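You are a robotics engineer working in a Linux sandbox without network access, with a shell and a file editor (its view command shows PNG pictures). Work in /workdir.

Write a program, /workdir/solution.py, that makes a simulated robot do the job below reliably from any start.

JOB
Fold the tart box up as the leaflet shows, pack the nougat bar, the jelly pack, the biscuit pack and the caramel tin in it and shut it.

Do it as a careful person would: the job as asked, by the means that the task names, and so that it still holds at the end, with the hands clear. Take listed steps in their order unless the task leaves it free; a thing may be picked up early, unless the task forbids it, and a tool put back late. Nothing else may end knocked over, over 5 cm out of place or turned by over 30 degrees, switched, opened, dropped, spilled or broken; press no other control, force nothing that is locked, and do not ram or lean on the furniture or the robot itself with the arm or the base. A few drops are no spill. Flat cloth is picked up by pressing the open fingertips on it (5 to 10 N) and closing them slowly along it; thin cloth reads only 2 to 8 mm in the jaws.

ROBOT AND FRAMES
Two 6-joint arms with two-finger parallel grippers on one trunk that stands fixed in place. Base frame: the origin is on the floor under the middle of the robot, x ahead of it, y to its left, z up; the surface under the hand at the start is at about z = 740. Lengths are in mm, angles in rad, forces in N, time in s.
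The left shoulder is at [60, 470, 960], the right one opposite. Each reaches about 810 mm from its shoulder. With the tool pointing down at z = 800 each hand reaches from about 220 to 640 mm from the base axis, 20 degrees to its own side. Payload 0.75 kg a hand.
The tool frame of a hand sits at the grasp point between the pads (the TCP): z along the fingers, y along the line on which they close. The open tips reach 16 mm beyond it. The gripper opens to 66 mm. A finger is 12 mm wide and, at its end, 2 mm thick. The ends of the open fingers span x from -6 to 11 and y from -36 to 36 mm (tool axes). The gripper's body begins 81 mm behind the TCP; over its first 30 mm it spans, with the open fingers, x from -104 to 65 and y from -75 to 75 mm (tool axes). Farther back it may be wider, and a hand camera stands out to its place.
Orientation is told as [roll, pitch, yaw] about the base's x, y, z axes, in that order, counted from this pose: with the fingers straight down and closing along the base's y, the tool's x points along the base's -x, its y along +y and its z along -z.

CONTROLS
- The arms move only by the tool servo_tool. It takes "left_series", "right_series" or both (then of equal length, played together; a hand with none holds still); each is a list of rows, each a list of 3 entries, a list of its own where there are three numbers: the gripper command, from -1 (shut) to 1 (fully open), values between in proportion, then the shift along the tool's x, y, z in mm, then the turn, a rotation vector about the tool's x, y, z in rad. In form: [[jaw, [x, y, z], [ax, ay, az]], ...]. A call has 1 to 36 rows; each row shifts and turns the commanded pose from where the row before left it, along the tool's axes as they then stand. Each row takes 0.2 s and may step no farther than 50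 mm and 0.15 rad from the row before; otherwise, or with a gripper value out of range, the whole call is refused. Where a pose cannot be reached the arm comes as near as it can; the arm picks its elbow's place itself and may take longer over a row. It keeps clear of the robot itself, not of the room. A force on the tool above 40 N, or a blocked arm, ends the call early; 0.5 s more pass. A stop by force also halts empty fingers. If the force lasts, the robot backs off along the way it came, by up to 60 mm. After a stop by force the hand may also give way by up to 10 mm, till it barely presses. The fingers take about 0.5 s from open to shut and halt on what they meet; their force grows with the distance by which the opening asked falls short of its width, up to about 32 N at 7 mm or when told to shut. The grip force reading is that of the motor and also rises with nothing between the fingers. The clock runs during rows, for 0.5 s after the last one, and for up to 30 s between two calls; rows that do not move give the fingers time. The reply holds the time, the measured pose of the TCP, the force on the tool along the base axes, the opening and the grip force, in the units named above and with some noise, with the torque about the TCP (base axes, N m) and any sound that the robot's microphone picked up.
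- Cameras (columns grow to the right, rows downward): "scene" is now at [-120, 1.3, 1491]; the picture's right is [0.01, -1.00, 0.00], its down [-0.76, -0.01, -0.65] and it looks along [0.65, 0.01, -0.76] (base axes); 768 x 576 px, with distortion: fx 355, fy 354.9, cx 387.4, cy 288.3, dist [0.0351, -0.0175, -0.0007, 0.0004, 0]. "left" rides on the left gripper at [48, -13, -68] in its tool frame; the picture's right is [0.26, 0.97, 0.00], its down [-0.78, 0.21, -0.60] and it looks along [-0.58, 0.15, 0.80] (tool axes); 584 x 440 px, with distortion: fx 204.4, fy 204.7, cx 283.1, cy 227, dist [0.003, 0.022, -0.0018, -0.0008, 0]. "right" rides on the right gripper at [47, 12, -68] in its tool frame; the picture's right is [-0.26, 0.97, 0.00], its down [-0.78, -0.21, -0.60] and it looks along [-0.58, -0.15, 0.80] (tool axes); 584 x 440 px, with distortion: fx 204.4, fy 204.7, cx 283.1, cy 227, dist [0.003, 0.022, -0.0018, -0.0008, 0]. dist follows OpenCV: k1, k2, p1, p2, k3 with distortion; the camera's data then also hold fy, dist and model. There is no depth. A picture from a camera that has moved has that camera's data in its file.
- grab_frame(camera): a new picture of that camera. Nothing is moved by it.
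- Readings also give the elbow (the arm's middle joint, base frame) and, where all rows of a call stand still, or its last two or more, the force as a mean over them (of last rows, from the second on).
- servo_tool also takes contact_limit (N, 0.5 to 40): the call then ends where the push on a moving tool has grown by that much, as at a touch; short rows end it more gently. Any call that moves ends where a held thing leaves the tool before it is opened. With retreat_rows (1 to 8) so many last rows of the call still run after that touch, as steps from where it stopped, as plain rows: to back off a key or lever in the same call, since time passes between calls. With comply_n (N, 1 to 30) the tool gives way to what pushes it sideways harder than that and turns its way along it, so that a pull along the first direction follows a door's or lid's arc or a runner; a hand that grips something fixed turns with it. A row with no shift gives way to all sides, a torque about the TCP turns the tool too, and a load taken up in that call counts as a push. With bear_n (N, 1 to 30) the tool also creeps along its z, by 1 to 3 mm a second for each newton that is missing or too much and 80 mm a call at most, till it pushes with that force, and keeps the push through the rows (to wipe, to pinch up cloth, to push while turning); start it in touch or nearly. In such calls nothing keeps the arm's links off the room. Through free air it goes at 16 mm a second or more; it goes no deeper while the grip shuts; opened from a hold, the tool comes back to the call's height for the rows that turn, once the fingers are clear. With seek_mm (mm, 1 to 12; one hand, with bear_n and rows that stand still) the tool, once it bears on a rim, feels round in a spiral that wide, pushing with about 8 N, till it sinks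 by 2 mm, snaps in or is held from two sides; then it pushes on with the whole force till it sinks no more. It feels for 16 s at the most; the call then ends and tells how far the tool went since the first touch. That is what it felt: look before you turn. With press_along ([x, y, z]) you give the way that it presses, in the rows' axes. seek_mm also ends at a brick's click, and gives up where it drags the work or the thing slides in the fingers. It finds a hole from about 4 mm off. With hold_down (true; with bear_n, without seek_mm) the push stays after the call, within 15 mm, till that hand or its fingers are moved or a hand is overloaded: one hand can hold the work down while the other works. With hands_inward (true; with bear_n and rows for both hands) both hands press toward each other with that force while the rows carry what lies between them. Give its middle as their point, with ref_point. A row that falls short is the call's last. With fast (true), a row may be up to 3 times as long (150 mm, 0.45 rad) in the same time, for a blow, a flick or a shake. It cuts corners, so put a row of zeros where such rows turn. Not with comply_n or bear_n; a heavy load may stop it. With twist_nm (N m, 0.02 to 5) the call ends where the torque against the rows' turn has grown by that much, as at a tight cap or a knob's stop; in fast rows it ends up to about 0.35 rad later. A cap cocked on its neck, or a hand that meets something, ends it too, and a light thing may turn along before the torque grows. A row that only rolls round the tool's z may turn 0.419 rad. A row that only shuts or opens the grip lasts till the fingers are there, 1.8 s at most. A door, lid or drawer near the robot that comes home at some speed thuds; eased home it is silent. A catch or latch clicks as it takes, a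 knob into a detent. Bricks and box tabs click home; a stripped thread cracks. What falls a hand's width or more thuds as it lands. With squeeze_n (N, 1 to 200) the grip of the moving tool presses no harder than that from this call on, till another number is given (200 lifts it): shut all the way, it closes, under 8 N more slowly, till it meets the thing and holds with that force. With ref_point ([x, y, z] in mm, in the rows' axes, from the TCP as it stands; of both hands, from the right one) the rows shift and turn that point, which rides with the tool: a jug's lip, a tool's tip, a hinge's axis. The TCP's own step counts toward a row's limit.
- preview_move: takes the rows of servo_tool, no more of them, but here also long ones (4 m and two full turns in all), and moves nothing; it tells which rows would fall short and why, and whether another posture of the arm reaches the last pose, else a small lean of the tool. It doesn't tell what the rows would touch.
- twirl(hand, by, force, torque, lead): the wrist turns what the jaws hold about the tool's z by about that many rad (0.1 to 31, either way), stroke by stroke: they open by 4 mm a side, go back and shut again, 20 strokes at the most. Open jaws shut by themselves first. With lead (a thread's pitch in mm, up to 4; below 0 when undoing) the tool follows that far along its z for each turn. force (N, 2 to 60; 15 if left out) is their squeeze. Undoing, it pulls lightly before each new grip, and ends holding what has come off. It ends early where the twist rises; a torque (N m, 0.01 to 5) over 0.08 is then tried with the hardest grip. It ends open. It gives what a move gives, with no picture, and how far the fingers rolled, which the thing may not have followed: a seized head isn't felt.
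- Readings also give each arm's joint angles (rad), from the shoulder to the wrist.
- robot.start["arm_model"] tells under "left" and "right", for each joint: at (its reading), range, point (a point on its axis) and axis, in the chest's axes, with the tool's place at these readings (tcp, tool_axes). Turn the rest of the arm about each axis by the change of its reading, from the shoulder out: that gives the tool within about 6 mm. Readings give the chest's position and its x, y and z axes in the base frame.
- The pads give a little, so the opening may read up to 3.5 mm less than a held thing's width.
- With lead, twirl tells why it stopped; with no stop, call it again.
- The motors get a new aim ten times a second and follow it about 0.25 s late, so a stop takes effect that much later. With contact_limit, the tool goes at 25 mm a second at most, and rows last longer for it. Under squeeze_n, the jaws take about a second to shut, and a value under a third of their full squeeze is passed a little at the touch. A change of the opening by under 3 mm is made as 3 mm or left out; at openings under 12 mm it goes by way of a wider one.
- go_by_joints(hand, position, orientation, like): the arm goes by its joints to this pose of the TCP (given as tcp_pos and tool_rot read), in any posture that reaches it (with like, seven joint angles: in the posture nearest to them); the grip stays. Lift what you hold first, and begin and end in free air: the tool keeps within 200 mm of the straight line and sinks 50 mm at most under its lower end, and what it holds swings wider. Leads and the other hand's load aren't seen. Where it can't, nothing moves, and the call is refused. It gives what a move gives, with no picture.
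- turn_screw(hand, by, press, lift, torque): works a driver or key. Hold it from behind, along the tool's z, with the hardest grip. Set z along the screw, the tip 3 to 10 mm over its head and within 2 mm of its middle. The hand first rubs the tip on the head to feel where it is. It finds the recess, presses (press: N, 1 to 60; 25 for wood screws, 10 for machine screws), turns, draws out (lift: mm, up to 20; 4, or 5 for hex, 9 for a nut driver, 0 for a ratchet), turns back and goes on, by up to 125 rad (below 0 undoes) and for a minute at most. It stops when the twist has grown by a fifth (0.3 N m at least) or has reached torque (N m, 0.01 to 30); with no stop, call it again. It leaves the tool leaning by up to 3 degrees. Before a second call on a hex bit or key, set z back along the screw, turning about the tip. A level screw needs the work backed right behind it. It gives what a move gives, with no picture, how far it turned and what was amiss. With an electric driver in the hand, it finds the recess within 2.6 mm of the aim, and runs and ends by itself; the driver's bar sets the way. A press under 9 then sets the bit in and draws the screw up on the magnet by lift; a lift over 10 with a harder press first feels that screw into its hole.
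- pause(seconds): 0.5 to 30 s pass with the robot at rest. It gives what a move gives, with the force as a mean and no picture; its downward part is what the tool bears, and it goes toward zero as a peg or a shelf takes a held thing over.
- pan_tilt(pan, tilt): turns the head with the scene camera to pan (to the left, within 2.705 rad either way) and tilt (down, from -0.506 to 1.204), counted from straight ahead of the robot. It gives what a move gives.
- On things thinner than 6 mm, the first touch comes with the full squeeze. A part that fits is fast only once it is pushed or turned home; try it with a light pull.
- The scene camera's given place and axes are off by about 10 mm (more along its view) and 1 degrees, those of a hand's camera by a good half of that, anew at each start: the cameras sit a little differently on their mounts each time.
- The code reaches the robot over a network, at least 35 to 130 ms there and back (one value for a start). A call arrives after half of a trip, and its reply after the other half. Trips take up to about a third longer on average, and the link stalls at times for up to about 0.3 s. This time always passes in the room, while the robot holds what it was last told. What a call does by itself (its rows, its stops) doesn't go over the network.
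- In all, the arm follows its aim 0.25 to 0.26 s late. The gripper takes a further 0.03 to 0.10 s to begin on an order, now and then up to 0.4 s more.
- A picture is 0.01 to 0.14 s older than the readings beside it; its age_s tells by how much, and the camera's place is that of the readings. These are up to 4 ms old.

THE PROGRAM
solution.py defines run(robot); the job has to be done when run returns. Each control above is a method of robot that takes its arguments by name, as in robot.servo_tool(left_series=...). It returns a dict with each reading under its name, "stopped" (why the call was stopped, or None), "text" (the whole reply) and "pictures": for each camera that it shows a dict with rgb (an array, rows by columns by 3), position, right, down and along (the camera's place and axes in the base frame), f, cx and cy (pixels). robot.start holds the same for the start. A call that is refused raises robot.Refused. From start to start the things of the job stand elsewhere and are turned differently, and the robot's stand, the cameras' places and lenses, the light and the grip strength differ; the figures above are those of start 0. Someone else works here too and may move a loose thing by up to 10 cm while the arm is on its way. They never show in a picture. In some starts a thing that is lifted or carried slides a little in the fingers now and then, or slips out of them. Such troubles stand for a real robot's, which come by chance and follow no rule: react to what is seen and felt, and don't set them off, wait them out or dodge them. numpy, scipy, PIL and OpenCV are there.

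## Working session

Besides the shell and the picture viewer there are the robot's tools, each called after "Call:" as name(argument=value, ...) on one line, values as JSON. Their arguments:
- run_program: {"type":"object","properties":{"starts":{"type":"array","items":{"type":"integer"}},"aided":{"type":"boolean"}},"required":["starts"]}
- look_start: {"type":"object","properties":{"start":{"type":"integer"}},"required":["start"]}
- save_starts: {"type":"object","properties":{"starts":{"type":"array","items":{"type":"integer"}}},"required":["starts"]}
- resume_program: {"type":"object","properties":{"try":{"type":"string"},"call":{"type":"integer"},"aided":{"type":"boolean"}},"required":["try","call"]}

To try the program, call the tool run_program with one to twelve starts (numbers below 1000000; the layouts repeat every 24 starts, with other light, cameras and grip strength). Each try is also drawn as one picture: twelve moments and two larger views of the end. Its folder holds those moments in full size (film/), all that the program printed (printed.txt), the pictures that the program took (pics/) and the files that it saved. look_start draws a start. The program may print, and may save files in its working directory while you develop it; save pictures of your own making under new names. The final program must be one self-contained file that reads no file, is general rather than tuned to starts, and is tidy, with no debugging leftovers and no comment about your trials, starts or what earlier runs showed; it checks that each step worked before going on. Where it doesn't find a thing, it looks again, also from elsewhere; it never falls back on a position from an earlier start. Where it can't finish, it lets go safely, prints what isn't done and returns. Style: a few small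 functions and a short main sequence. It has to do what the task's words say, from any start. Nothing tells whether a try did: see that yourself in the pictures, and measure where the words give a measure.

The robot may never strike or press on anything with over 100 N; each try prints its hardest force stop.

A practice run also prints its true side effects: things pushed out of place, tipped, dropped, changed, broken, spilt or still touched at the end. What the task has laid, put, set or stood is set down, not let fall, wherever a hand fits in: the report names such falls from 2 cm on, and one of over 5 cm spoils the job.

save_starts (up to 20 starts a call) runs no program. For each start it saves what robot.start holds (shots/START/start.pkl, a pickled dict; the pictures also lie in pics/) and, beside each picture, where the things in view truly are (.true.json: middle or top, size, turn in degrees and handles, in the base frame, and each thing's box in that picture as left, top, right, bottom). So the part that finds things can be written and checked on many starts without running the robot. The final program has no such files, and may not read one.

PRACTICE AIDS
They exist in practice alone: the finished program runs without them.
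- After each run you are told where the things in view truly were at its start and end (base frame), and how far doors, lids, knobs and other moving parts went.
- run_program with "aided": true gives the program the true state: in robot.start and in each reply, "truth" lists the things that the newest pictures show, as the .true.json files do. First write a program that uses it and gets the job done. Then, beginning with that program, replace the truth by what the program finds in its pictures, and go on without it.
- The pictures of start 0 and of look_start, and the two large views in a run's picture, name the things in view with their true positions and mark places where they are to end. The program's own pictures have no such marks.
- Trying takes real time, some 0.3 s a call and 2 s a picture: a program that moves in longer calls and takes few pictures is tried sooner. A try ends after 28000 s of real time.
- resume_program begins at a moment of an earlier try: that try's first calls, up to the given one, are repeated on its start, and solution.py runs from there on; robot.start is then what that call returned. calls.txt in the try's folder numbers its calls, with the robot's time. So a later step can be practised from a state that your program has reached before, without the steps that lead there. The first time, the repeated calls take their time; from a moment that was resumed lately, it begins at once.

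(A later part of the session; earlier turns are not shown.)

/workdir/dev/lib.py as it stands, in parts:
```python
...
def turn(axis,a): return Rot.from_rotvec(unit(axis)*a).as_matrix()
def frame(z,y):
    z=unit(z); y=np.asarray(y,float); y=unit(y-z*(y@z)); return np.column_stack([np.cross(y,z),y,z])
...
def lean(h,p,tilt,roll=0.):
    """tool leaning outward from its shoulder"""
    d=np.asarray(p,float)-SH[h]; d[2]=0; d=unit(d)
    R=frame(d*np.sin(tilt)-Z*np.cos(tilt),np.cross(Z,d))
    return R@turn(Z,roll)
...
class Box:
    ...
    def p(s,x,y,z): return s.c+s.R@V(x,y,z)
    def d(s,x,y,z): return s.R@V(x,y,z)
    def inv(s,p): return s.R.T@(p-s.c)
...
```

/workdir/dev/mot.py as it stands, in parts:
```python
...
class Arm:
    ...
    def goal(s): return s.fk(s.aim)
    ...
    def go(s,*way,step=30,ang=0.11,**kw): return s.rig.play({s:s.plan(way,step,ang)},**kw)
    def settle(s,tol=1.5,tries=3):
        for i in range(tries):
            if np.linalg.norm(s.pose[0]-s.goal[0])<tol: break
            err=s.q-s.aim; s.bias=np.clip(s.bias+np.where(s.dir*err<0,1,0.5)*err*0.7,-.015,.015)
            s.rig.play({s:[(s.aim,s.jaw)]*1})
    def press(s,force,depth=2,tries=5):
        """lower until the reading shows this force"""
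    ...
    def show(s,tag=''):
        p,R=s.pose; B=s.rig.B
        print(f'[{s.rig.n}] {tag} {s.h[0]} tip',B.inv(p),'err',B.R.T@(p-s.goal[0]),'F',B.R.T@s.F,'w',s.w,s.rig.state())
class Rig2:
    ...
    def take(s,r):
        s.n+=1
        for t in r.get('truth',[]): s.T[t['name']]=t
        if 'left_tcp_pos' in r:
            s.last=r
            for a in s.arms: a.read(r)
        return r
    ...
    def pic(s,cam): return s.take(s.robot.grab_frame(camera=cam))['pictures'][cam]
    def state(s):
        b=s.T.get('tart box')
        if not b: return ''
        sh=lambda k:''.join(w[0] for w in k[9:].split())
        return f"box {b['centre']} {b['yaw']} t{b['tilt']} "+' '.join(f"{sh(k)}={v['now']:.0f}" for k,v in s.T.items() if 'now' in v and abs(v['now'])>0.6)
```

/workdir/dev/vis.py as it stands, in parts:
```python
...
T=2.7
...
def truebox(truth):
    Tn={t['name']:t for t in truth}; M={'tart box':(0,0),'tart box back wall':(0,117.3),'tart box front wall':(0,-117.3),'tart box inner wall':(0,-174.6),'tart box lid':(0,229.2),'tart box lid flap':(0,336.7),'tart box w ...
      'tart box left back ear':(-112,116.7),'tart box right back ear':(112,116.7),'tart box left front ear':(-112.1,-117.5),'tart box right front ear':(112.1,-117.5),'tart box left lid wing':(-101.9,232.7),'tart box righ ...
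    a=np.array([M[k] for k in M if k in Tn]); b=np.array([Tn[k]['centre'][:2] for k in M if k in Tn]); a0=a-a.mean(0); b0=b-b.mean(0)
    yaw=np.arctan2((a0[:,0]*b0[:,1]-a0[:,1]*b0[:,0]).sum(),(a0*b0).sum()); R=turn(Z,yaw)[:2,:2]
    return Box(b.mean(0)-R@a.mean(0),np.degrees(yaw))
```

```bash
cd /workdir; cat dev/mot.py; cat dev/vis.py; cat dev/bundle.py
```

```text
from lib import *
TIP=V(0,0,16)
class Arm:
    def __init__(s,rig,h):
        s.rig=rig; s.h=h; st=rig.robot.start; s.k=Kin(st,h); s.off=np.zeros(6); s.tcp=np.zeros(3)
        s.jaw=float(np.clip(st[h+'_grip_width']/33-1,-1,1)); s.dir=np.zeros(6); s.bias=np.zeros(6)
        s.read(st); s.cmd=s.raw; s.aim=s.q.copy(); s.qc=s.q.copy()
    def read(s,r):
        h=s.h; s.raw=(V(*r[h+'_tcp_pos']),rot(r[h+'_tool_rot'])); q=joints(r,h)
        p,R,J,_=s.k.fk(q,True); W=V(10,10,10,2500,2500,2500); e=np.r_[s.raw[0]-p,Rot.from_matrix(s.raw[1]@R.T).as_rotvec()]*W; J=J*W[:,None]
        s.q=q+np.linalg.solve(J.T@J+np.eye(6)*2000**2,J.T@e)
        s.F=V(*r[h+'_wrist_force']); s.w=r[h+'_grip_width']; s.gf=r[h+'_grasp_force']
    def fk(s,q): p,R=s.k.fk(q+s.off); return p+R@TIP,R
    def ik(s,p,R,q):
        q,e=s.k.ik(p-R@TIP,R,q+s.off); return q-s.off,e
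    @property
    def pose(s): return s.fk(s.q)
    @property
    def goal(s): return s.fk(s.aim)
    def lag(s,q,d):
        p,R,J,P=s.k.fk(q,True); lev=lambda j,pt:-np.cross(J[3:,j],pt-P[j])[2]/500
        a,b,c=lev(1,P[2]),lev(1,P[4]),lev(1,p); e,f=lev(2,P[4]),lev(2,p)
        mid=V(-.6,-16.6+6.2*a+23.4*b+2.2*c,11.5-33.4*e+6.3*f,1.6+23*lev(3,p),3+8*lev(4,p),-2)
        band=V(2.7,10.5+4.4*(a+b+c),np.clip(15-6.7*(e+f),5,10),3.3,3.9,3.4)
        return (mid-band*d)/1000+s.bias
    def plan(s,way,step=30,ang=0.11):
        p,R=s.goal; q=s.aim; jaw=s.jaw; out=[]
        for w in way:
            P,Q=np.asarray(w[0],float),w[1]
            if len(w)>2: jaw=w[2]
            rv=Rot.from_matrix(R.T@Q).as_rotvec(); n=int(max(1,np.ceil(np.linalg.norm(P-p)/step-1e-3),np.ceil(np.linalg.norm(rv)/ang-1e-3)))
            for i in range(1,n+1):
                q,e=s.ik(p+(P-p)*i/n,R@Rot.from_rotvec(rv*i/n).as_matrix(),q)
                if e>2: print('   ik miss',s.h,round(e,1),np.round(q,2).tolist(),(p+(P-p)*i/n))
                out.append((q,jaw))
            p,R=P,Q
        return out
    def rows(s,plan):
        rows=[]; p,R=s.cmd; ref=s.q.copy()
        for q,jaw in plan:
            d=q-ref; go=np.abs(d)>0.002; s.dir=np.where(go,np.sign(d),s.dir); ref=np.where(go,q,ref)
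            s.qc=q-s.lag(q,s.dir); P,Q=s.k.fk(s.qc); rv=Rot.from_matrix(R.T@Q).as_rotvec()
            n=int(max(1,np.ceil(np.linalg.norm(P-p)/49),np.ceil(np.linalg.norm(rv)/0.148)))
            for i in range(n):
                rows.append([jaw,(R.T@(P-p)/n).tolist(),(rv/n).tolist()]); R=R@Rot.from_rotvec(rv/n).as_matrix()
            p,R=P,Q; s.aim=q; s.jaw=jaw
        s.cmd=(p,R); return rows
    def go(s,*way,step=30,ang=0.11,**kw): return s.rig.play({s:s.plan(way,step,ang)},**kw)
    def settle(s,tol=1.5,tries=3):
        for i in range(tries):
            if np.linalg.norm(s.pose[0]-s.goal[0])<tol: break
            err=s.q-s.aim; s.bias=np.clip(s.bias+np.where(s.dir*err<0,1,0.5)*err*0.7,-.015,.015)
            s.rig.play({s:[(s.aim,s.jaw)]*1})
    def press(s,force,depth=2,tries=5):
        """lower until the reading shows this force"""
        p,R=s.goal; 
        for i in range(tries):
            s.go((p-Z*depth,R),step=2.5)
            f=s.F[2]-3
            s.show(f'press d{depth:.1f}')
            if 0.7*force<f<1.5*force: break
            depth+=np.clip((force-f)/2.5,-5,4)
    def show(s,tag=''):
        p,R=s.pose; B=s.rig.B
        print(f'[{s.rig.n}] {tag} {s.h[0]} tip',B.inv(p),'err',B.R.T@(p-s.goal[0]),'F',B.R.T@s.F,'w',s.w,s.rig.state())
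class Rig2:
    def __init__(s,robot):
        s.robot=robot; s.last=robot.start; s.n=0; s.left=Arm(s,'left'); s.right=Arm(s,'right'); s.arms=(s.left,s.right); s.B=None; s.T={}; s.take(robot.start); s.n=0
    def take(s,r):
        s.n+=1
        for t in r.get('truth',[]): s.T[t['name']]=t
        if 'left_tcp_pos' in r:
            s.last=r
            for a in s.arms: a.read(r)
        return r
    def play(s,plans,**kw):
        rows={a:a.rows(p) for a,p in plans.items()}; n=max(map(len,rows.values()))
        for a in rows: rows[a]+=[[a.jaw,[0,0,0],[0,0,0]]]*(n-len(rows[a]))
        for i in range(0,n,36):
            r=s.take(s.robot.servo_tool(**{a.h+'_series':v[i:i+36] for a,v in rows.items()},**kw))
            ex=[l[:200] for l in r['text'].split('\n') if not l.startswith(('time_s','left_','right_','chest','head pan','stops so far')) and 'joints allow' not in l]
            if ex: print('  !!',s.n,ex)
            if r['stopped'] or 'out of reach' in r['text']:
                for a in rows: a.cmd=a.raw; a.aim=a.q.copy()
                break
        return r
    def both(s,ways,step=30,ang=0.11,**kw): return s.play({a:a.plan(w,step,ang) for a,w in ways.items()},**kw)
    def pic(s,cam): return s.take(s.robot.grab_frame(camera=cam))['pictures'][cam]
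    def state(s):
        b=s.T.get('tart box')
        if not b: return ''
        sh=lambda k:''.join(w[0] for w in k[9:].split())
        return f"box {b['centre']} {b['yaw']} t{b['tilt']} "+' '.join(f"{sh(k)}={v['now']:.0f}" for k,v in s.T.items() if 'now' in v and abs(v['now'])>0.6)
import sys; sys.path.insert(0,'/workdir/dev')
from lib import *
from scipy.ndimage import map_coordinates, gaussian_filter
from scipy.optimize import least_squares
T=2.7
HALF=[(0,-199.7),(27,-199.7),(27,-202.7),(60,-202.7),(60,-199.7),(82,-199.7),(82,-149.5),(86.5,-149.5),(86.5,-147),(125,-147),(136.5,-130),(136.5,-88.2),(138,-88.2),(138,88.2),
 (136.5,88.2),(136.5,128),(125,146),(86.5,146),(82,146),(100,152),(115,170),(125,195),(125,293),(82,308),(82,315.8),(78,315.8),(66,357.6),(0,357.6)]
def outline(half=HALF): return np.array(half[:-1]+[(-x,y) for x,y in half[::-1][:-1]],float)
def samples(poly,step=6,minlen=14):
    P=[];N=[];I=[]
    for i,(a,b) in enumerate(zip(poly,np.roll(poly,-1,0))):
        L=np.linalg.norm(b-a)
        if L<minlen: continue
        t=(b-a)/L
        for s in np.linspace(3,L-3,max(2,int(L/step))): P.append(a+t*s); N.append((t[1],-t[0])); I.append(i)
    return np.array(P),np.array(N),np.array(I)
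def feat(rgb):
    im=cv2.GaussianBlur(rgb.astype(np.float32),(0,0),0.7)
    return im[...,0]-im[...,2], im.sum(2)/3
def moved(c,x):
    R=Rot.from_rotvec(x[3:]).as_matrix(); d=dict(c); d['position']=c['position']+x[:3]
    for k in('right','down','along'): d[k]=R@c[k]
    return d
def fitflat(c,B,poly=None,ranges=(30,14,6,3)):
    P,N,I=samples(outline() if poly is None else poly); f,g=feat(c['rgb']); x=np.zeros(6); H,W=f.shape
    Nw=np.c_[N,0*N[:,0]]@B.R.T
    for rg in ranges:
        cc=moved(c,x); Pw=B.c+np.c_[P,0*P[:,0]]@B.R.T
        Pw[:,2]+=np.where(((cc['position']-Pw)*Nw).sum(1)>0,T*0.5,T)
        u=project(cc,Pw); t=project(cc,Pw+np.cross(Z,Nw))-u; n=np.c_[t[:,1],-t[:,0]]; n/=np.linalg.norm(n,axis=1)[:,None]+1e-9
        n*=np.sign(((project(cc,Pw+Nw)-u)*n).sum(1))[:,None]
        s=np.arange(-rg-3,rg+3.01,0.5); S=u[:,None]+s[None,:,None]*n[:,None]
        F=map_coordinates(f,[S[...,1],S[...,0]],order=1,cval=np.nan); 
        a=F[:,:-12];b=F[:,12:]; gr=F[:,4:-8]-F[:,8:-4]
        ok=(a>25)&(b<-8); sc=np.where(ok,gr,-1); sc[np.isnan(sc)]=-1; j=sc.argmax(1); good=sc.max(1)>15
        ii=np.arange(len(j)); jm=np.clip(j,1,gr.shape[1]-2); y0,y1,y2=gr[ii,jm-1],gr[ii,jm],gr[ii,jm+1]
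        off=s[6:-6][jm]+np.clip(np.nan_to_num(0.25*(y0-y2)/(y0-2*y1+y2-1e-9)),-.25,.25); tgt=u+off[:,None]*n
        if good.sum()<25: return None
        fun=lambda x: np.r_[((project(moved(c,x),Pw[good])-tgt[good])*n[good]).sum(1),x[:3]/30,x[3:]/0.1]
        r=least_squares(fun,x,loss='cauchy',f_scale=max(0.5,rg/8),x_scale=[1,1,1,.005,.005,.005]); x=r.x
    cc=moved(c,x); res=r.fun[:-6]
    cov=np.linalg.inv(r.jac.T@r.jac)*0.25
    back=np.array([B.inv(onplane(cc,[t],z)[0]) for t,z in zip(tgt[good],Pw[good][:,2])])[:,:2]
    return dict(x=x,c=cc,res=res,n=good.sum(),cov=cov,back=back,I=I[good],d=((back-P[good])*N[good]).sum(1),P=P[good])
def truebox(truth):
    Tn={t['name']:t for t in truth}; M={'tart box':(0,0),'tart box back wall':(0,117.3),'tart box front wall':(0,-117.3),'tart box inner wall':(0,-174.6),'tart box lid':(0,229.2),'tart box lid flap':(0,336.7),'tart box wall top':(0,-146.2),
      'tart box left back ear':(-112,116.7),'tart box right back ear':(112,116.7),'tart box left front ear':(-112.1,-117.5),'tart box right front ear':(112.1,-117.5),'tart box left lid wing':(-101.9,232.7),'tart box right lid wing':(101.9,232.7),'tart box left side':(-112.2,0),'tart box right side':(112.2,0)}
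    a=np.array([M[k] for k in M if k in Tn]); b=np.array([Tn[k]['centre'][:2] for k in M if k in Tn]); a0=a-a.mean(0); b0=b-b.mean(0)
    yaw=np.arctan2((a0[:,0]*b0[:,1]-a0[:,1]*b0[:,0]).sum(),(a0*b0).sum()); R=turn(Z,yaw)[:2,:2]
    return Box(b.mean(0)-R@a.mean(0),np.degrees(yaw))
from vis import *
from scipy.optimize import least_squares
def mountof(c,pose):
    p,R=pose; return R.T@(c['position']-p),R.T@CR(c)
def camat(c,p,R): d=dict(c); d['position']=p; d['right'],d['down'],d['along']=R.T; return d
def edges(f,cc,Pw,Tw,Nw,rg,hi=25,lo=-8):
    u=project(cc,Pw); t=project(cc,Pw+Tw)-u; n=np.c_[t[:,1],-t[:,0]]; n/=np.linalg.norm(n,axis=1)[:,None]+1e-9
    n*=np.sign(((project(cc,Pw+Nw)-u)*n).sum(1))[:,None]
    s=np.arange(-rg-3,rg+3.01,0.5); S=u[:,None]+s[None,:,None]*n[:,None]
    F=map_coordinates(f,[S[...,1],S[...,0]],order=1,cval=np.nan)
    gr=F[:,4:-8]-F[:,8:-4]; sc=np.where((F[:,:-12]>hi)&(F[:,12:]<lo),gr,-1); sc[np.isnan(sc)]=-1; j=sc.argmax(1); good=sc.max(1)>15
    ii=np.arange(len(j)); jm=np.clip(j,1,gr.shape[1]-2); y0,y1,y2=gr[ii,jm-1],gr[ii,jm],gr[ii,jm+1]
    off=s[6:-6][jm]+np.clip(np.nan_to_num(0.25*(y0-y2)/(y0-2*y1+y2-1e-9)),-.25,.25)
    return good,(u+off[:,None]*n)[good],n[good]
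def fitarm(k,L,B,poly,zface=0.5,x=None,ranges=(40,25,12,6,3,3),seg=None):
    P,N,I=samples(poly); Nw=np.c_[N,0*N[:,0]]@B.R.T; P0=B.c+np.c_[P,0*P[:,0]]@B.R.T
    if seg is not None: P0=P0+Nw*seg[I][:,None]
    m=[mountof(l['pic'],l['pose']) for l in L]; mp=np.mean([a for a,b in m],0); mR=Rot.from_matrix([b for a,b in m]).mean().as_matrix()
    def cam(l,x):
        p,R=k.fk(l['qb']+x[:6]); p0,R0_=k.fk(l['qb']); p=p+l['pose'][0]-p0
        return camat(l['pic'],p+R@(mp+x[6:9]),R@Rot.from_rotvec(x[9:12]).as_matrix()@mR)
    sd=np.r_[.02,.02,.02,.05,.05,.05,4,4,4,.008,.008,.008]; x=np.zeros(12) if x is None else x
    fs=[feat(l['pic']['rgb'])[0] for l in L]
    for rg in ranges:
        M=[]
        for l,f in zip(L,fs):
            cc=cam(l,x); Pw=P0.copy(); face=((cc['position']-Pw)*Nw).sum(1)>0; Pw[:,2]+=np.where(face,T*zface,T)
            good,t,n=edges(f,cc,Pw,np.cross(Z,Nw),Nw,rg); M.append((l,Pw[good],t,n,I[good],Nw[good],face[good]))
        fun=lambda x: np.concatenate([((project(cam(l,x),Pw)-t)*n).sum(1) for l,Pw,t,n,*_ in M])
        w=1
        for it in range(3):
            r=fun(x); J=np.column_stack([(fun(x+np.eye(12)[i]*sd[i]*1e-3)-r)/1e-3 for i in range(12)])
            w=1/(1+(r/max(0.7,rg/5))**2)/9
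            x=x-sd*np.linalg.solve((J.T*w)@J+np.eye(12),(J.T*w)@r+x/sd)
    back=[]
    for l,Pw,t,n,I_,Nn,face in M:
        if len(t)==0: continue
        cc=cam(l,x); d=rays(cc,t); Q=cc['position']+d*((Pw[:,2]-cc['position'][2])/d[:,2])[:,None]
        v=cc['position']-Pw; back.append(np.c_[I_,((Q-Pw)*Nn).sum(1),face,(v*Nn).sum(1)/v[:,2],np.linalg.norm(v,axis=1)])
    per=[np.median(np.abs(((project(cam(l,x),Pw)-t)*n).sum(1))) if len(t) else 0 for l,Pw,t,n,*_ in M]
    return x,fun(x),np.vstack(back),np.sqrt(np.diag(np.linalg.inv((J.T*w)@J+np.eye(12))))*sd,(mp,mR),per
if __name__=='__main__':
    poly=outline(); seg=np.zeros(len(poly)); X={}
    for it in range(2):
        allb=[]
        for s in (8,21,4):
            D=pickle.load(open(f'runs/009_start{s}/log.pkl','rb')); B=truebox(D['start']['truth'])
            for h in SH:
                k=Kin(D['start'],h); L=[l for l in D['log'] if l['h']==h and 'pic' in l and 'qb' in l]
                x,r,b,sd,m,per=fitarm(k,L,B,poly,x=X.get((s,h),(None,))[0],seg=seg,**(dict(ranges=(4,3)) if it else {})); X[s,h]=(x,m); allb.append(b)
                print(s,h,len(r),'med %.2f'%np.median(abs(r)),'off',np.degrees(x[:6]),'mount',x[6:9],np.degrees(x[9:]),'sd',sd[6:9],np.array(per))
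        b=np.vstack(allb); b=b[b[:,4]<330]; n=len(poly)
        for i in range(n//2+1):
            m=(b[:,0]==i)|(b[:,0]==n-1-i)
            if m.sum()>5:
                d=np.median(b[m,1]); seg[i]+=d
                if i!=n-1-i: seg[n-1-i]+=d
                if it: print(poly[i],poly[i+1],m.sum(),'%.2f'%seg[i],end='; ')
        for lo,hi in ((-3,-1),(-1,-.4),(-.4,0),(0,.4),(.4,1),(1,3)):
            m=(b[:,3]>lo)&(b[:,3]<hi); print(lo,hi,m.sum(),'%.2f'%np.median(b[m,1]),end=' | ')
        print()
    pickle.dump(X,open('dev/calib.pkl','wb'))
```

View /workdir/start0/pics/000_scene.png

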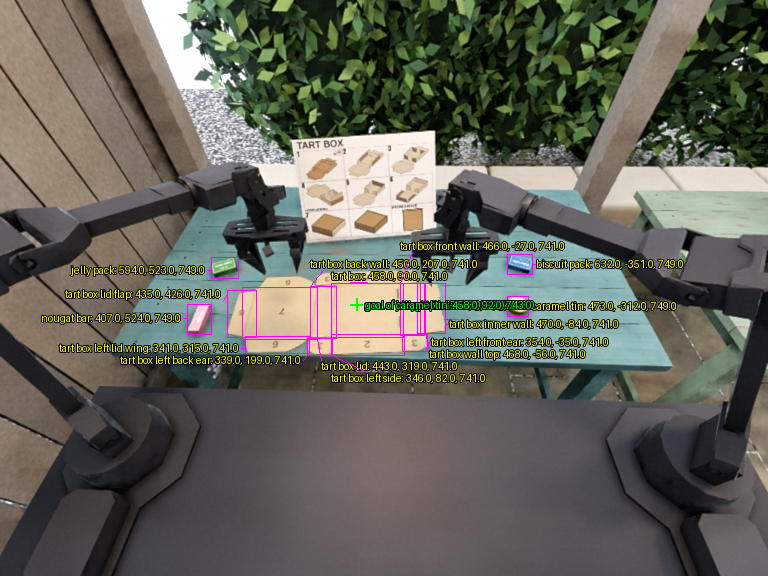

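```bash
cd /workdir; cat runs/010_start21/printed.txt; ls runs/010_start21 runs/010_start21/*; cat dev/mont.py; cat dev/fing2.py; ls view pics
```

```text
[1]  r tip [-0.7 58.5 17.7] err [-0.7 -1.5  3. ] F [6.  2.7 4.2] w 0.0 box [459.0, 6.0, 741.0] -170.0 t0 
[2] settled r tip [ 0.2 59.4 14.6] err [ 0.2 -0.6 -0.1] F [0.8 0.1 2.6] w 0.0 box [459.0, 6.0, 741.0] -170.0 t0 
[4] press d2.0 r tip [-2.7 57.6  9.6] err [-2.8 -2.4  4.9] F [8.8 5.1 6.8] w 0.0 box [460.0, 7.0, 741.0] -170.0 t0 
[5] press d4.5 r tip [-3.  57.4  9.5] err [-3.  -2.6  7.3] F [2.9 1.2 8.6] w 0.0 box [460.0, 7.0, 741.0] -170.0 t0 
[6] press d6.2 r tip [-4.  56.8  9.6] err [-4.  -3.2  9.2] F [1.7 0.5 9.9] w 0.0 box [461.0, 8.0, 741.0] -170.0 t0 
[7] press d7.5 r tip [-4.  56.8  9.5] err [-4.  -3.2 10.3] F [ 3.   1.9 10.8] w 0.0 box [461.0, 8.0, 741.0] -170.0 t0 
[8]  l tip [150.8 -30.2  12.4] err [ 0.8 -0.2  0.4] F [ 0.3 -0.5  2.9] w 0.0 box [461.0, 8.0, 741.0] -170.0 t0 
[8] settled l tip [150.8 -30.2  12.4] err [ 0.8 -0.2  0.4] F [ 0.3 -0.5  2.9] w 0.0 box [461.0, 8.0, 741.0] -170.0 t0 
[10] press d2.0 l tip [149.9 -31.2  -0.6] err [-0.1 -1.2 -1.6] F [ 1.  -1.3  2.9] w 0.0 box [461.0, 8.0, 741.0] -170.0 t0 
[11] press d3.2 l tip [149.4 -30.9  -1. ] err [-0.6 -0.9 -0.8] F [ 0.1 -1.2  3.2] w 0.0 box [461.0, 8.0, 741.0] -170.0 t0 
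[12] press d4.4 l tip [149.  -31.   -1.4] err [-1.  -1.  -0.1] F [ 0.7 -2.3  5.9] w 0.0 box [461.0, 8.0, 741.0] -170.0 t0 
[14] 144 -1.3604807743234917 l tip [143.  -28.8  -1.1] err [-1.   1.2  0.2] F [ 1.7 -7.6  3.5] w 0.0 box [461.0, 8.0, 741.0] -170.0 t0 
[15] 140 -1.3604807743234917 l tip [139.2 -26.6  -0. ] err [-0.8  3.4  1.3] F [ 1.8 -7.9  2.1] w 0.0 box [461.0, 8.0, 741.0] -170.0 t0 
[16] 137 -1.3604807743234917 l tip [135.8 -28.9  -0.8] err [-1.2  1.1  0.6] F [0.3 3.4 2.2] w 0.0 box [461.0, 8.0, 741.0] -170.0 t0 
[17] 134 -1.3604807743234917 l tip [135.5 -29.5  -1.7] err [ 1.5  0.5 -0.3] F [ 3.2 -1.6  5.6] w 0.0 box [461.0, 8.0, 741.0] -170.0 t0 
[18] 133 5 l tip [133.  -30.6   4.7] err [-0.  -0.6 -0.3] F [-1.   3.2 -5.4] w 0.0 box [461.0, 8.0, 741.0] -170.0 t0 
[19] 131 12 l tip [130.6 -30.7  11.4] err [-0.4 -0.7 -0.6] F [-1.4  3.9 -5.7] w 0.0 box [461.0, 8.0, 741.0] -170.0 t0 
[21] 127 22 l tip [126.3 -27.2  23.6] err [-0.7  2.8  1.6] F [ 0.7 -1.2 -5.8] w 0.0 box [461.0, 8.0, 741.0] -170.0 t0 
[22] 120 32 l tip [120.2 -28.9  32.4] err [0.2 1.1 0.4] F [ 0.6 -2.4 -5.2] w 0.0 box [461.0, 8.0, 741.0] -170.0 t0 
[23] 110 42 l tip [109.7 -29.5  42.6] err [-0.3  0.5  0.6] F [ 1.7 -1.5 -5.7] w 0.0 box [461.0, 8.0, 741.0] -170.0 t0 
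[24] 98 46 l tip [ 97.4 -29.9  47.4] err [-0.6  0.1  1.4] F [ 1.3 -2.  -5.5] w 0.0 box [461.0, 8.0, 741.0] -170.0 t0 
[25] 85 46 l tip [ 85.3 -29.3  46.3] err [0.3 0.7 0.3] F [ 3.4 -9.7  1.5] w 0.0 box [461.0, 8.0, 741.0] -170.0 t0 
[27] 72 42 l tip [ 71.9 -29.2  42.4] err [-0.   0.8  0.4] F [ 4.5 -8.6  3.1] w 0.0 box [461.0, 8.0, 741.0] -170.0 t0 
[28] 60 36 l tip [ 60.5 -29.3  36.2] err [0.5 0.7 0.2] F [ 4.3 -8.6  2.1] w 0.0 box [461.0, 8.0, 741.0] -170.0 t0 
[29] 50 28 l tip [ 49.9 -29.7  28.4] err [-0.1  0.3  0.4] F [ 5.1 -8.6  3. ] w 0.0 box [461.0, 8.0, 741.0] -170.0 t0 
[31] away l tip [ 98.3 -29.3  70.7] err [-1.7  0.7  0.7] F [-4.   9.4 -5.3] w 0.0 box [461.0, 8.0, 741.0] -170.0 t0 
box [461.0, 8.0, 741.0] -170.0 t0 
box [461.0, 8.0, 741.0] -170.0 t0 
box [461.0, 8.0, 741.0] -170.0 t0 
runs/010_start21/calls.txt
runs/010_start21/film.png
runs/010_start21/printed.txt
runs/010_start21/solution.py

runs/010_start21:
calls.txt
film
film.png
pics
printed.txt
solution.py

runs/010_start21/film:
00_0s.png
01_5s.png
02_16s.png
03_22s.png
04_23s.png
05_29s.png
06_36s.png
07_36s.png
08_39s.png
09_44s.png
10_56s.png
11_56s.png

runs/010_start21/pics:
000_left.json
000_left.png
000_right.json
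000_right.png
000_scene.json
000_scene.png
015_scene.json
015_scene.png
023_scene.json
023_scene.png
030_scene.json
030_scene.png
035_scene.json
035_scene.png
037_scene.json
037_scene.png
import cv2,numpy as np,sys,glob,os
# mont.py run cols scale [filter] [from] [to]
run,cols,sc=sys.argv[1],int(sys.argv[2]),float(sys.argv[3])
flt=sys.argv[4] if len(sys.argv)>4 else ''
lo=int(sys.argv[5]) if len(sys.argv)>5 else 1; hi=int(sys.argv[6]) if len(sys.argv)>6 else 99999
d=sorted(glob.glob(f'runs/{run}*'))[-1]
fs=sorted([f for f in glob.glob(d+'/pics/*.png') if any(k in os.path.basename(f) for k in flt.split(',')) and lo<=int(os.path.basename(f).split('_')[0])<=hi],key=lambda f:int(os.path.basename(f).split('_')[0]))
ims=[]
for f in fs:
    im=cv2.imread(f)
    if 'scene' in f:
        x0,y0,w=[int(v) for v in os.environ.get('CROP','192,144,384').split(',')]
        im=cv2.resize(im[y0:y0+w*3//4,x0:x0+w],(584,440),interpolation=cv2.INTER_CUBIC)
    else: im=cv2.rotate(im,cv2.ROTATE_180)
    im=cv2.resize(im,None,fx=sc,fy=sc,interpolation=cv2.INTER_AREA if sc<1 else cv2.INTER_CUBIC)
    cv2.putText(im,os.path.basename(f)[:-4],(5,18),0,0.6,(0,0,255),2); ims.append(im)
while len(ims)%cols: ims.append(ims[0]*0)
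cv2.imwrite('view/a.png',np.vstack([np.hstack(ims[i:i+cols]) for i in range(0,len(ims),cols)]))
print(len(fs))
from bundle import *
X=pickle.load(open('dev/calib.pkl','rb'))
views=[]
for s in (8,21,4):
    D=pickle.load(open(f'runs/009_start{s}/log.pkl','rb'))
    for h in SH:
        x,(mp,mR)=X[s,h]; L=[l for l in D['log'] if l['h']==h and 'pic' in l]
        op=[l['pic']['rgb'].astype(np.float32).mean(2) for l in L if 'qb' in l]
        c=camat(L[0]['pic'],mp+x[6:9],Rot.from_rotvec(x[9:]).as_matrix()@mR)
        w=[l for l in L if 'jaw' in l][-1]['jaw']
        views.append((s,h,c,w,np.percentile(op,80,axis=0)))
        for l in [l for l in L if 'jaw' in l][:2]: views.append((s,h,c,l['jaw'],l['pic']['rgb'].astype(np.float32).max(2)))
# finger: ridge R->A, tip A->B, far inner edge B->E   (y measured outward from the pad)
def model(a): 
    A=V(a[0],a[1],a[2]); Bq=V(a[3],0,a[4]); return A+V(a[5],a[6],-1)*22,A,V(a[0],0,a[2]),Bq,Bq+V(a[7],0,-1)*22
a=V(8,1,16,-2,16,0.25,0.4,-0.3); keys=sorted(X); dm=np.zeros((6,3))
def pts(a,w,sg,c):
    Rr,A,A0,Bq,E=model(a); out=[]
    for k,(p,q,n,lo) in enumerate(((A,Rr,10,.1),(A0,Bq,5,.2),(Bq,E,10,.1))):
        for t in np.linspace(lo,1-lo,n): out.append(np.r_[(p+(q-p)*t+V(0,w/2,0))*V(1,sg,1),unit(q-p)*V(1,sg,1)*(1 if k else -1)])
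    return np.array(out)
for rg in (10,6,3,2,2):
    M=[]
    for s,h,c,w,g in views:
        for sg in(-1,1):
            if w<30 and sg*c['position'][1]>0: continue
            cc=dict(c); cc['position']=c['position']+dm[keys.index((s,h))]
            Q=pts(a,w,sg,c); u=project(cc,Q[:,:3]); t=project(cc,Q[:,:3]+Q[:,3:])-u; n=np.c_[t[:,1],-t[:,0]]*sg; n/=np.linalg.norm(n,axis=1)[:,None]; n=-n
            ss=np.arange(-rg-1,rg+1.01,.25); S=u[:,None]+ss[None,:,None]*n[:,None]; F=map_coordinates(cv2.GaussianBlur(g,(0,0),0.6),[S[...,1],S[...,0]],order=1)
            gr=F[:,8:]-F[:,:-8]; j=gr.argmax(1); good=gr.max(1)>25
            M.append((keys.index((s,h)),c,w,sg,good,u+ss[4:-4][j][:,None]*n,n))
    def fun(v):
        out=[v[8:]/1.5]
        for i,c,w,sg,good,t,n in M:
            cc=dict(c); cc['position']=c['position']+v[8+3*i:11+3*i]
            out.append(((project(cc,pts(v[:8],w,sg,c)[:,:3])-t)*n).sum(1)[good])
        return np.concatenate(out)
    r=least_squares(fun,np.r_[a,dm.ravel()],loss='cauchy',f_scale=max(.5,rg/4)); a=r.x[:8]; dm=r.x[8:].reshape(6,3)
    print(rg,len(r.fun),'%.2f'%np.median(abs(r.fun)),np.round(a,2).tolist())
print(keys); print(dm)
pics:

view:
a.png
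b.png
sheet0.png
sheet1.png
```

```bash
cd /workdir; sed -i 's/^TIP=V(0,0,16)/TIP=V(3.9,0,15.5)/' dev/mot.py
cat > solution.py <<'EOF'
import sys; sys.path.insert(0,'/workdir/dev')
from mot import *
from vis import truebox
def run(robot):
    g=Rig2(robot); B=g.B=truebox(robot.start['truth']); L,Rr=g.left,g.right
    print(robot.start['truth'][0:3])
    X=pickle.load(open('/workdir/dev/calib.pkl','rb'))
    L.off=X[21,'left'][0][:6]; Rr.off=X[21,'right'][0][:6]
    P=B.p(-30,60,2.7); R=lean('right',P,0.7)
    Rr.go((P+Z*80,R,-1),(P+Z*14,R)); Rr.show(); Rr.settle(); Rr.show('settled'); Rr.go((P+Z*4,R),step=4); Rr.press(12)
    b=g.T['tart box']; B.c[:2]=b['centre'][:2]
    R=frame(B.d(-0.3,0.3,-0.9),B.d(1,0,0))
    if R[:,0]@Z>0: R=R@turn(Z,np.pi)
    o=R[:,1]*np.sign(R[:,1]@B.d(1,0,0))*33
    y=-30
    L.go((B.p(150,y,100)-o,R,1),(B.p(150,y,12)-o,R)); L.show(); L.settle(); L.show('settled'); L.go((B.p(150,y,3)-o,R),step=4); L.press(3)
    print('o',B.R.T@o)
    z0=B.inv(L.goal[0]+o)[2]
    g.pic('scene'); g.pic('left')
    for x,z in ((144,z0),(140,z0),(137,z0),(134,z0),(132,z0),(132,2),(132,5),(131,9),(130,13),(127,22),(120,32),(110,42),(98,46),(85,46)):
        L.go((B.p(x,y,z)-o,R),step=2); L.show(f'{x} {z:.1f}')
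        if (x,z) in((132,2),(130,13),(85,46)): g.pic('left')
    L.go((B.p(100,y,70)-o,R),step=10); L.show('away')
    g.pic('scene')
    for i in range(2): g.take(robot.pause(seconds=5)); print(g.state())
EOF
```

```text
(no output)
```

Call:
run_program(starts=[21], aided=true)

```text
start 21: the program ran to its end; ended at 55 s after 39 calls; force stops 0; side effects: tart box is still touched; picture: runs/011_start21/film.png
truly, at the start (base frame, mm): tart box middle [459.0, 6.0, 741.0], turned -170.0 degrees; nougat bar middle [436.0, 375.0, 749.0], turned -77.0 degrees; tart box inside top [459.0, 4.0, 743.0], turned -170.0 degrees; jelly pack middle [598.0, 345.0, 749.0], turned -168.0 degrees; biscuit pack middle [491.0, -494.0, 749.0], turned -168.0 degrees; caramel tin middle [323.0, -387.0, 749.0], turned 152.0 degrees; tart box right back ear middle [368.0, -128.0, 741.0], turned to 0.0 degrees (shut 90.0, open 0.0); tart box right front ear middle [328.0, 102.0, 741.0], turned to -0.0 degrees (shut 90.0, open 0.0); tart box right side middle [348.0, -13.0, 741.0], turned to 0.0 degrees (shut 90.0, open 0.0); tart box wall top middle [434.0, 150.0, 741.0], turned to -0.0 degrees (shut 90.0, open 0.0); tart box inner wall middle [429.0, 178.0, 741.0], turned to 0.0 degrees (shut 90.0, open 0.0); tart box front wall middle [439.0, 121.0, 741.0], turned to -0.0 degrees (shut 90.0, open 0.0); tart box right lid wing middle [398.0, -241.0, 741.0], turned to 0.0 degrees (shut 90.0, open 0.0); tart box back wall middle [479.0, -110.0, 741.0], turned to -0.0 degrees (shut 90.0, open 0.0); tart box lid middle [498.0, -220.0, 741.0], turned to 0.0 degrees (shut 90.0, open 0.0); tart box left front ear middle [549.0, 141.0, 741.0], turned to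 -0.0 degrees (shut 90.0, open 0.0)
truly, at the end (base frame, mm): tart box middle [462.0, 9.0, 741.0], turned -170.0 degrees; nougat bar middle [436.0, 375.0, 749.0], turned -77.0 degrees; tart box inside top [462.0, 7.0, 743.0], turned -170.0 degrees; jelly pack middle [598.0, 345.0, 749.0], turned -168.0 degrees; biscuit pack middle [491.0, -494.0, 749.0], turned -168.0 degrees; caramel tin middle [323.0, -387.0, 749.0], turned 152.0 degrees; tart box back wall middle [482.0, -107.0, 741.0], turned to 0.0 degrees (shut 90.0, open 0.0); tart box left back ear middle [593.0, -87.0, 742.0], turned to 0.0 degrees (shut 90.0, open 0.0); tart box right side middle [352.0, -10.0, 742.0], turned to 0.9 degrees (shut 90.0, open 0.0); tart box left side middle [573.0, 28.0, 742.0], turned to 0.0 degrees (shut 90.0, open 0.0); tart box right front ear middle [332.0, 105.0, 742.0], turned to 0.0 degrees (shut 90.0, open 0.0); tart box front wall middle [442.0, 124.0, 742.0], turned to 0.0 degrees (shut 90.0, open 0.0); tart box right back ear middle [372.0, -125.0, 742.0], turned to 0.0 degrees (shut 90.0, open 0.0); tart box wall top middle [437.0, 153.0, 742.0], turned to -0.0 degrees (shut 90.0, open 0.0); tart box lid middle [502.0, -217.0, 741.0], turned to -0.0 degrees (shut 90.0, open 0.0); tart box left lid wing middle [603.0, -203.0, 742.0], turned to 0.0 degrees (shut 90.0, open 0.0)
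truly, parts that move: tart box right back ear turns from 90 (shut) to 0 (open) degrees: 0 at the start, 0 to 0 on the way, 0 at the end; tart box right front ear turns from 90 (shut) to 0 (open) degrees: -0 at the start, -0 to -0 on the way, 0 at the end; tart box right side turns from 90 (shut) to 0 (open) degrees: 0 at the start, 0 to 0.9 on the way, 0.9 at the end; tart box wall top turns from 90 (shut) to 0 (open) degrees: -0 at the start, -0 to -0 on the way, -0 at the end; tart box inner wall turns from 90 (shut) to 0 (open) degrees: 0 at the start, 0 to 0 on the way, -0 at the end; tart box front wall turns from 90 (shut) to 0 (open) degrees: -0 at the start, -0 to -0 on the way, 0 at the end; tart box right lid wing turns from 90 (shut) to 0 (open) degrees: 0 at the start, 0 to 0 on the way, 0 at the end; tart box back wall turns from 90 (shut) to 0 (open) degrees: -0 at the start, -0 to -0 on the way, 0 at the end
1.8 -3.   9.8] w 65.8 box [461.0, 8.0, 741.0] -170.0 t0 
[13] press d0.5 l tip [118.8 -33.1  11.9] err [ 0.2  0.  -0. ] F [-0.3 -0.9 11.2] w 65.8 box [461.0, 8.0, 741.0] -170.0 t0 
[14] press d-1.6 l tip [119.6 -33.2  11.9] err [ 1.1 -0.1 -2.1] F [-3.4 10.5 -6.4] w 66.0 box [461.0, 8.0, 741.0] -170.0 t0 
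[15] press d2.4 l tip [118.7 -33.3  11.9] err [ 0.1 -0.1  1.9] F [ 2.8 -1.7 14.3] w 66.0 box [461.0, 8.0, 741.0] -170.0 t0 
[16] press d-0.9 l tip [118.1 -30.9  13.9] err [-0.4  2.2  0.6] F [ 0.3 -3.3 -4.1] w 66.0 box [461.0, 8.0, 741.0] -170.0 t0 
o [31.5  3.1 -9.4]
[19] 144 3.9 l tip [113.1 -30.7  15.8] err [0.6 2.4 2.4] F [ 1.9 -3.4 -3.5] w 66.0 box [461.0, 9.0, 741.0] -170.0 t0 
[20] 140 3.9 l tip [110.6 -32.8  12.4] err [ 2.   0.4 -0.9] F [ 2.3 -7.8  3.3] w 66.0 box [461.0, 9.0, 741.0] -170.0 t0 
[21] 137 3.9 l tip [108.8 -32.9  12. ] err [ 3.3  0.3 -1.4] F [  3.9 -10.2   5.3] w 66.0 box [461.0, 9.0, 741.0] -170.0 t0 
[22] 134 3.9 l tip [105.2 -32.6  11.9] err [ 2.7  0.5 -1.5] F [ 4.7 -9.4  3.2] w 66.0 box [461.0, 9.0, 741.0] -170.0 t0 
[23] 132 3.9 l tip [105.  -32.2  11.8] err [ 4.5  1.  -1.5] F [  5.6 -10.4   3.6] w 66.0 box [461.0, 9.0, 741.0] -170.0 t0 
[24] 132 2.0 l tip [104.9 -32.1  11.8] err [4.4 1.1 0.4] F [ 6.4 -8.8  7.5] w 66.0 box [461.0, 9.0, 741.0] -170.0 t0 
[26] 132 5.0 l tip [104.7 -32.2  12.5] err [ 4.1  1.  -2. ] F [ 2.3 -3.2 -5.4] w 66.0 box [462.0, 9.0, 741.0] -170.0 t0 
[27] 131 9.0 l tip [101.1 -31.5  17.8] err [ 1.6  1.6 -0.7] F [ 0.9 -2.4 -5.5] w 66.0 box [462.0, 9.0, 741.0] -170.0 t0 rs=1
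[28] 130 13.0 l tip [100.  -32.1  21.1] err [ 1.4  1.1 -1.3] F [-3.2  8.7 -6.3] w 66.0 box [462.0, 9.0, 741.0] -170.0 t0 rs=1
[30] 127 22.0 l tip [ 97.1 -32.7  29.7] err [ 1.6  0.4 -1.7] F [ 0.6 -1.6 -5.6] w 66.0 box [462.0, 9.0, 741.0] -170.0 t0 rs=1
[31] 120 32.0 l tip [ 89.9 -32.   40.4] err [ 1.4  1.2 -1. ] F [ 1.4 -2.2 -5.7] w 66.0 box [462.0, 9.0, 741.0] -170.0 t0 rs=1
[32] 110 42.0 l tip [ 80.3 -32.7  49.6] err [ 1.8  0.4 -1.9] F [ 0.8 -2.3 -4.8] w 66.0 box [462.0, 9.0, 741.0] -170.0 t0 rs=1
[33] 98 46.0 l tip [ 68.5 -33.3  51.7] err [ 1.9 -0.2 -3.7] F [ 4.5 -9.7  2.6] w 66.0 box [462.0, 9.0, 741.0] -170.0 t0 rs=1
[34] 85 46.0 l tip [ 55.2 -33.4  53.5] err [ 1.6 -0.2 -1.9] F [ 5.4 -9.4  1. ] w 66.0 box [462.0, 9.0, 741.0] -170.0 t0 rs=1
[36] away l tip [ 69.8 -31.1  78. ] err [ 1.2  2.  -1.4] F [-5.5 10.4 -4.6] w 66.0 box [462.0, 9.0, 741.0] -170.0 t0 rs=1
box [462.0, 9.0, 741.0] -170.0 t0 rs=1
box [462.0, 9.0, 741.0] -170.0 t0 rs=1
```

```bash
cd /workdir; head -c 2500 runs/011_start21/printed.txt; rm -f view/a.png; python3 dev/mont.py 011 2 1 left,scene 1 999
```

```text
[{'name': 'tart box', 'centre': [459.0, 6.0, 741.0], 'size': [173.0, 183.0, 3.0], 'yaw': -170.0, 'tilt': 0, 'foot_top_z': [740.0, 743.0]}, {'name': 'nougat bar', 'centre': [436.0, 375.0, 749.0], 'size': [85.0, 28.0, 18.0], 'yaw': -77.0, 'tilt': 0, 'foot_top_z': [740.0, 758.0]}, {'name': 'tart box inside', 'top': [459.0, 4.0, 743.0], 'size': [146.0, 146.0], 'yaw': -170.0}]
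[1]  r tip [-30.7  58.4  19.8] err [-0.7 -1.6  3.1] F [6.8 3.2 4.1] w 0.0 box [459.0, 6.0, 741.0] -170.0 t0 
[2] settled r tip [-29.6  60.4  16.5] err [ 0.4  0.4 -0.2] F [-1.1 -0.8  3. ] w 0.0 box [459.0, 6.0, 741.0] -170.0 t0 
[4] press d2.0 r tip [-30.8  60.2   4.8] err [-0.8  0.2  0.1] F [-0.8 -0.4  4.2] w 0.0 box [459.0, 6.0, 741.0] -170.0 t0 
[5] press d6.0 r tip [-32.5  58.6   4.9] err [-2.5 -1.4  4.2] F [7.9 3.9 6.2] w 0.0 box [460.0, 7.0, 741.0] -170.0 t0 
[6] press d9.5 r tip [-33.   58.2   4.6] err [-3.  -1.8  7.4] F [0.4 0.  8.7] w 0.0 box [460.0, 8.0, 741.0] -170.0 t0 
[7] press d12.0 r tip [-33.5  58.    4.5] err [-3.5 -2.   9.9] F [ 1.2  0.8 10.8] w 0.0 box [460.0, 8.0, 741.0] -170.0 t0 
[8] press d13.7 r tip [-33.6  57.9   4.5] err [-3.7 -2.1 11.5] F [ 4.5  3.2 13.1] w 0.0 box [461.0, 8.0, 741.0] -170.0 t0 
[9]  l tip [115.9 -33.1  24. ] err [-2.6  0.   2.5] F [-0.9  2.5  2.7] w 66.0 box [461.0, 8.0, 741.0] -170.0 t0 
[10] settled l tip [118.  -32.5  20.8] err [-0.5  0.7 -0.6] F [-1.2  3.7  2.8] w 66.0 box [461.0, 8.0, 741.0] -170.0 t0 
[12] press d2.0 l tip [118.7 -33.2  12.1] err [ 0.1 -0.   1.6] F [ 1.8 -3.   9.8] w 65.8 box [461.0, 8.0, 741.0] -170.0 t0 
[13] press d0.5 l tip [118.8 -33.1  11.9] err [ 0.2  0.  -0. ] F [-0.3 -0.9 11.2] w 65.8 box [461.0, 8.0, 741.0] -170.0 t0 
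[14] press d-1.6 l tip [119.6 -33.2  11.9] err [ 1.1 -0.1 -2.1] F [-3.4 10.5 -6.4] w 66.0 box [461.0, 8.0, 741.0] -170.0 t0 
[15] press d2.4 l tip [118.7 -33.3  11.9] err [ 0.1 -0.1  1.9] F [ 2.8 -1.7 14.3] w 66.0 box [461.0, 8.0, 741.0] -170.0 t0 
[16] press d-0.9 l tip [118.1 -30.9  13.9] err [-0.4  2.2  0.6] F [ 0.3 -3.3 -4.1] w 66.0 box [461.0, 8.0, 741.0] -170.0 t0 
o [31.5  3.1 -9.4]
[19] 144 3.9 l tip [113.1 -30.7  15.8] err [0.6 2.4 2.4] F [ 1.9 -3.4 -3.5] w 66.0 box [461.0, 9.0, 741.0] -170.0 t0 
[20] 140 3.9 l tip [110.6 -32.8  12.4] err [ 2.   0.4 -0.9] F [ 2.3 -7.8  3.3] w 66.0 box [461.0, 9.0, 741.0] -170.0 t0 
[21] 137 3.9 l tip [108.8 -32.9  12. ] err [ 3.3  0.3 -1.4] F [  3.9 -10.2   5.3] w 66.0 box [461.0, 9.0, 741.0] -170.0 t0 
[22] 134 3.9 l tip [105.2 -32.6  11.9] err [ 2.7  0.56
```

View /workdir/view/a.png

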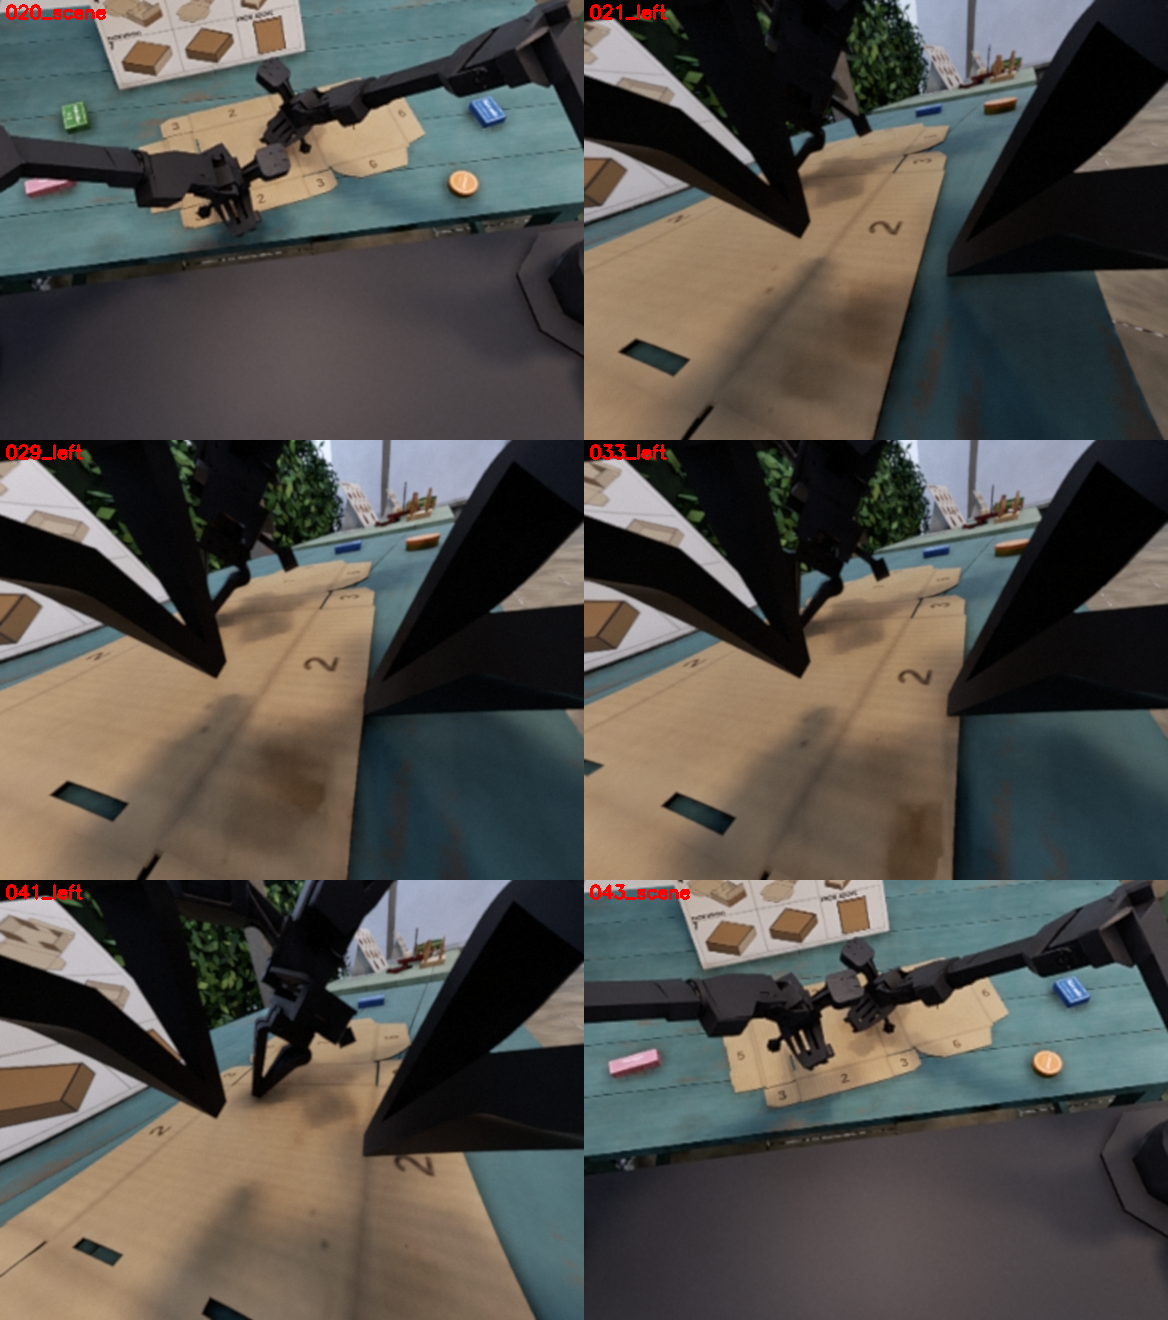

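```bash
cd /workdir; cat > solution.py <<'EOF'
import sys; sys.path.insert(0,'/workdir/dev')
from mot import *
from vis import truebox
def run(robot):
    g=Rig2(robot); B=g.B=truebox(robot.start['truth']); L,Rr=g.left,g.right
    X=pickle.load(open('/workdir/dev/calib.pkl','rb'))
    L.off=X[21,'left'][0][:6]; Rr.off=X[21,'right'][0][:6]
    P=B.p(30,70,2.7); R=lean('right',P,0.5)
    Rr.go((P+Z*80,R,-1),(P+Z*14,R)); Rr.go((P+Z*4,R),(P-Z*12,R),step=4); Rr.show()
    b=g.T['tart box']; B.c[:2]=b['centre'][:2]
    R=frame(B.d(-0.3,0.3,-0.9),B.d(1,0,0))
    if R[:,0]@Z>0: R=R@turn(Z,np.pi)
    o=R[:,1]*np.sign(R[:,1]@B.d(1,0,0))*33
    y=-30
    L.go((B.p(150,y,100)-o,R,1),(B.p(148,y,12)-o,R)); L.go((B.p(146,y,1.5)-o,R),step=3); L.show()
    for x,z in ((138,1.5),(132,1.5),(126,1.5),(124,3),(123,5),(122,7),(121,10),(120,13),(118,18),(115,24),(110,30),(100,38),(85,40),(70,36),(55,25),(48,14)):
        L.go((B.p(x,y,z)-o,R),step=2); L.show(f'{x} {z:.1f}')
        if (x,z) in((120,13),(85,40)): g.pic('left')
    L.go((B.p(60,y,60)-o,R),(B.p(100,y,70)-o,R),step=10); L.show('away')
    g.pic('scene')
    for i in range(2): g.take(robot.pause(seconds=5)); print(g.state())
EOF
```

```text
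(no output)
```

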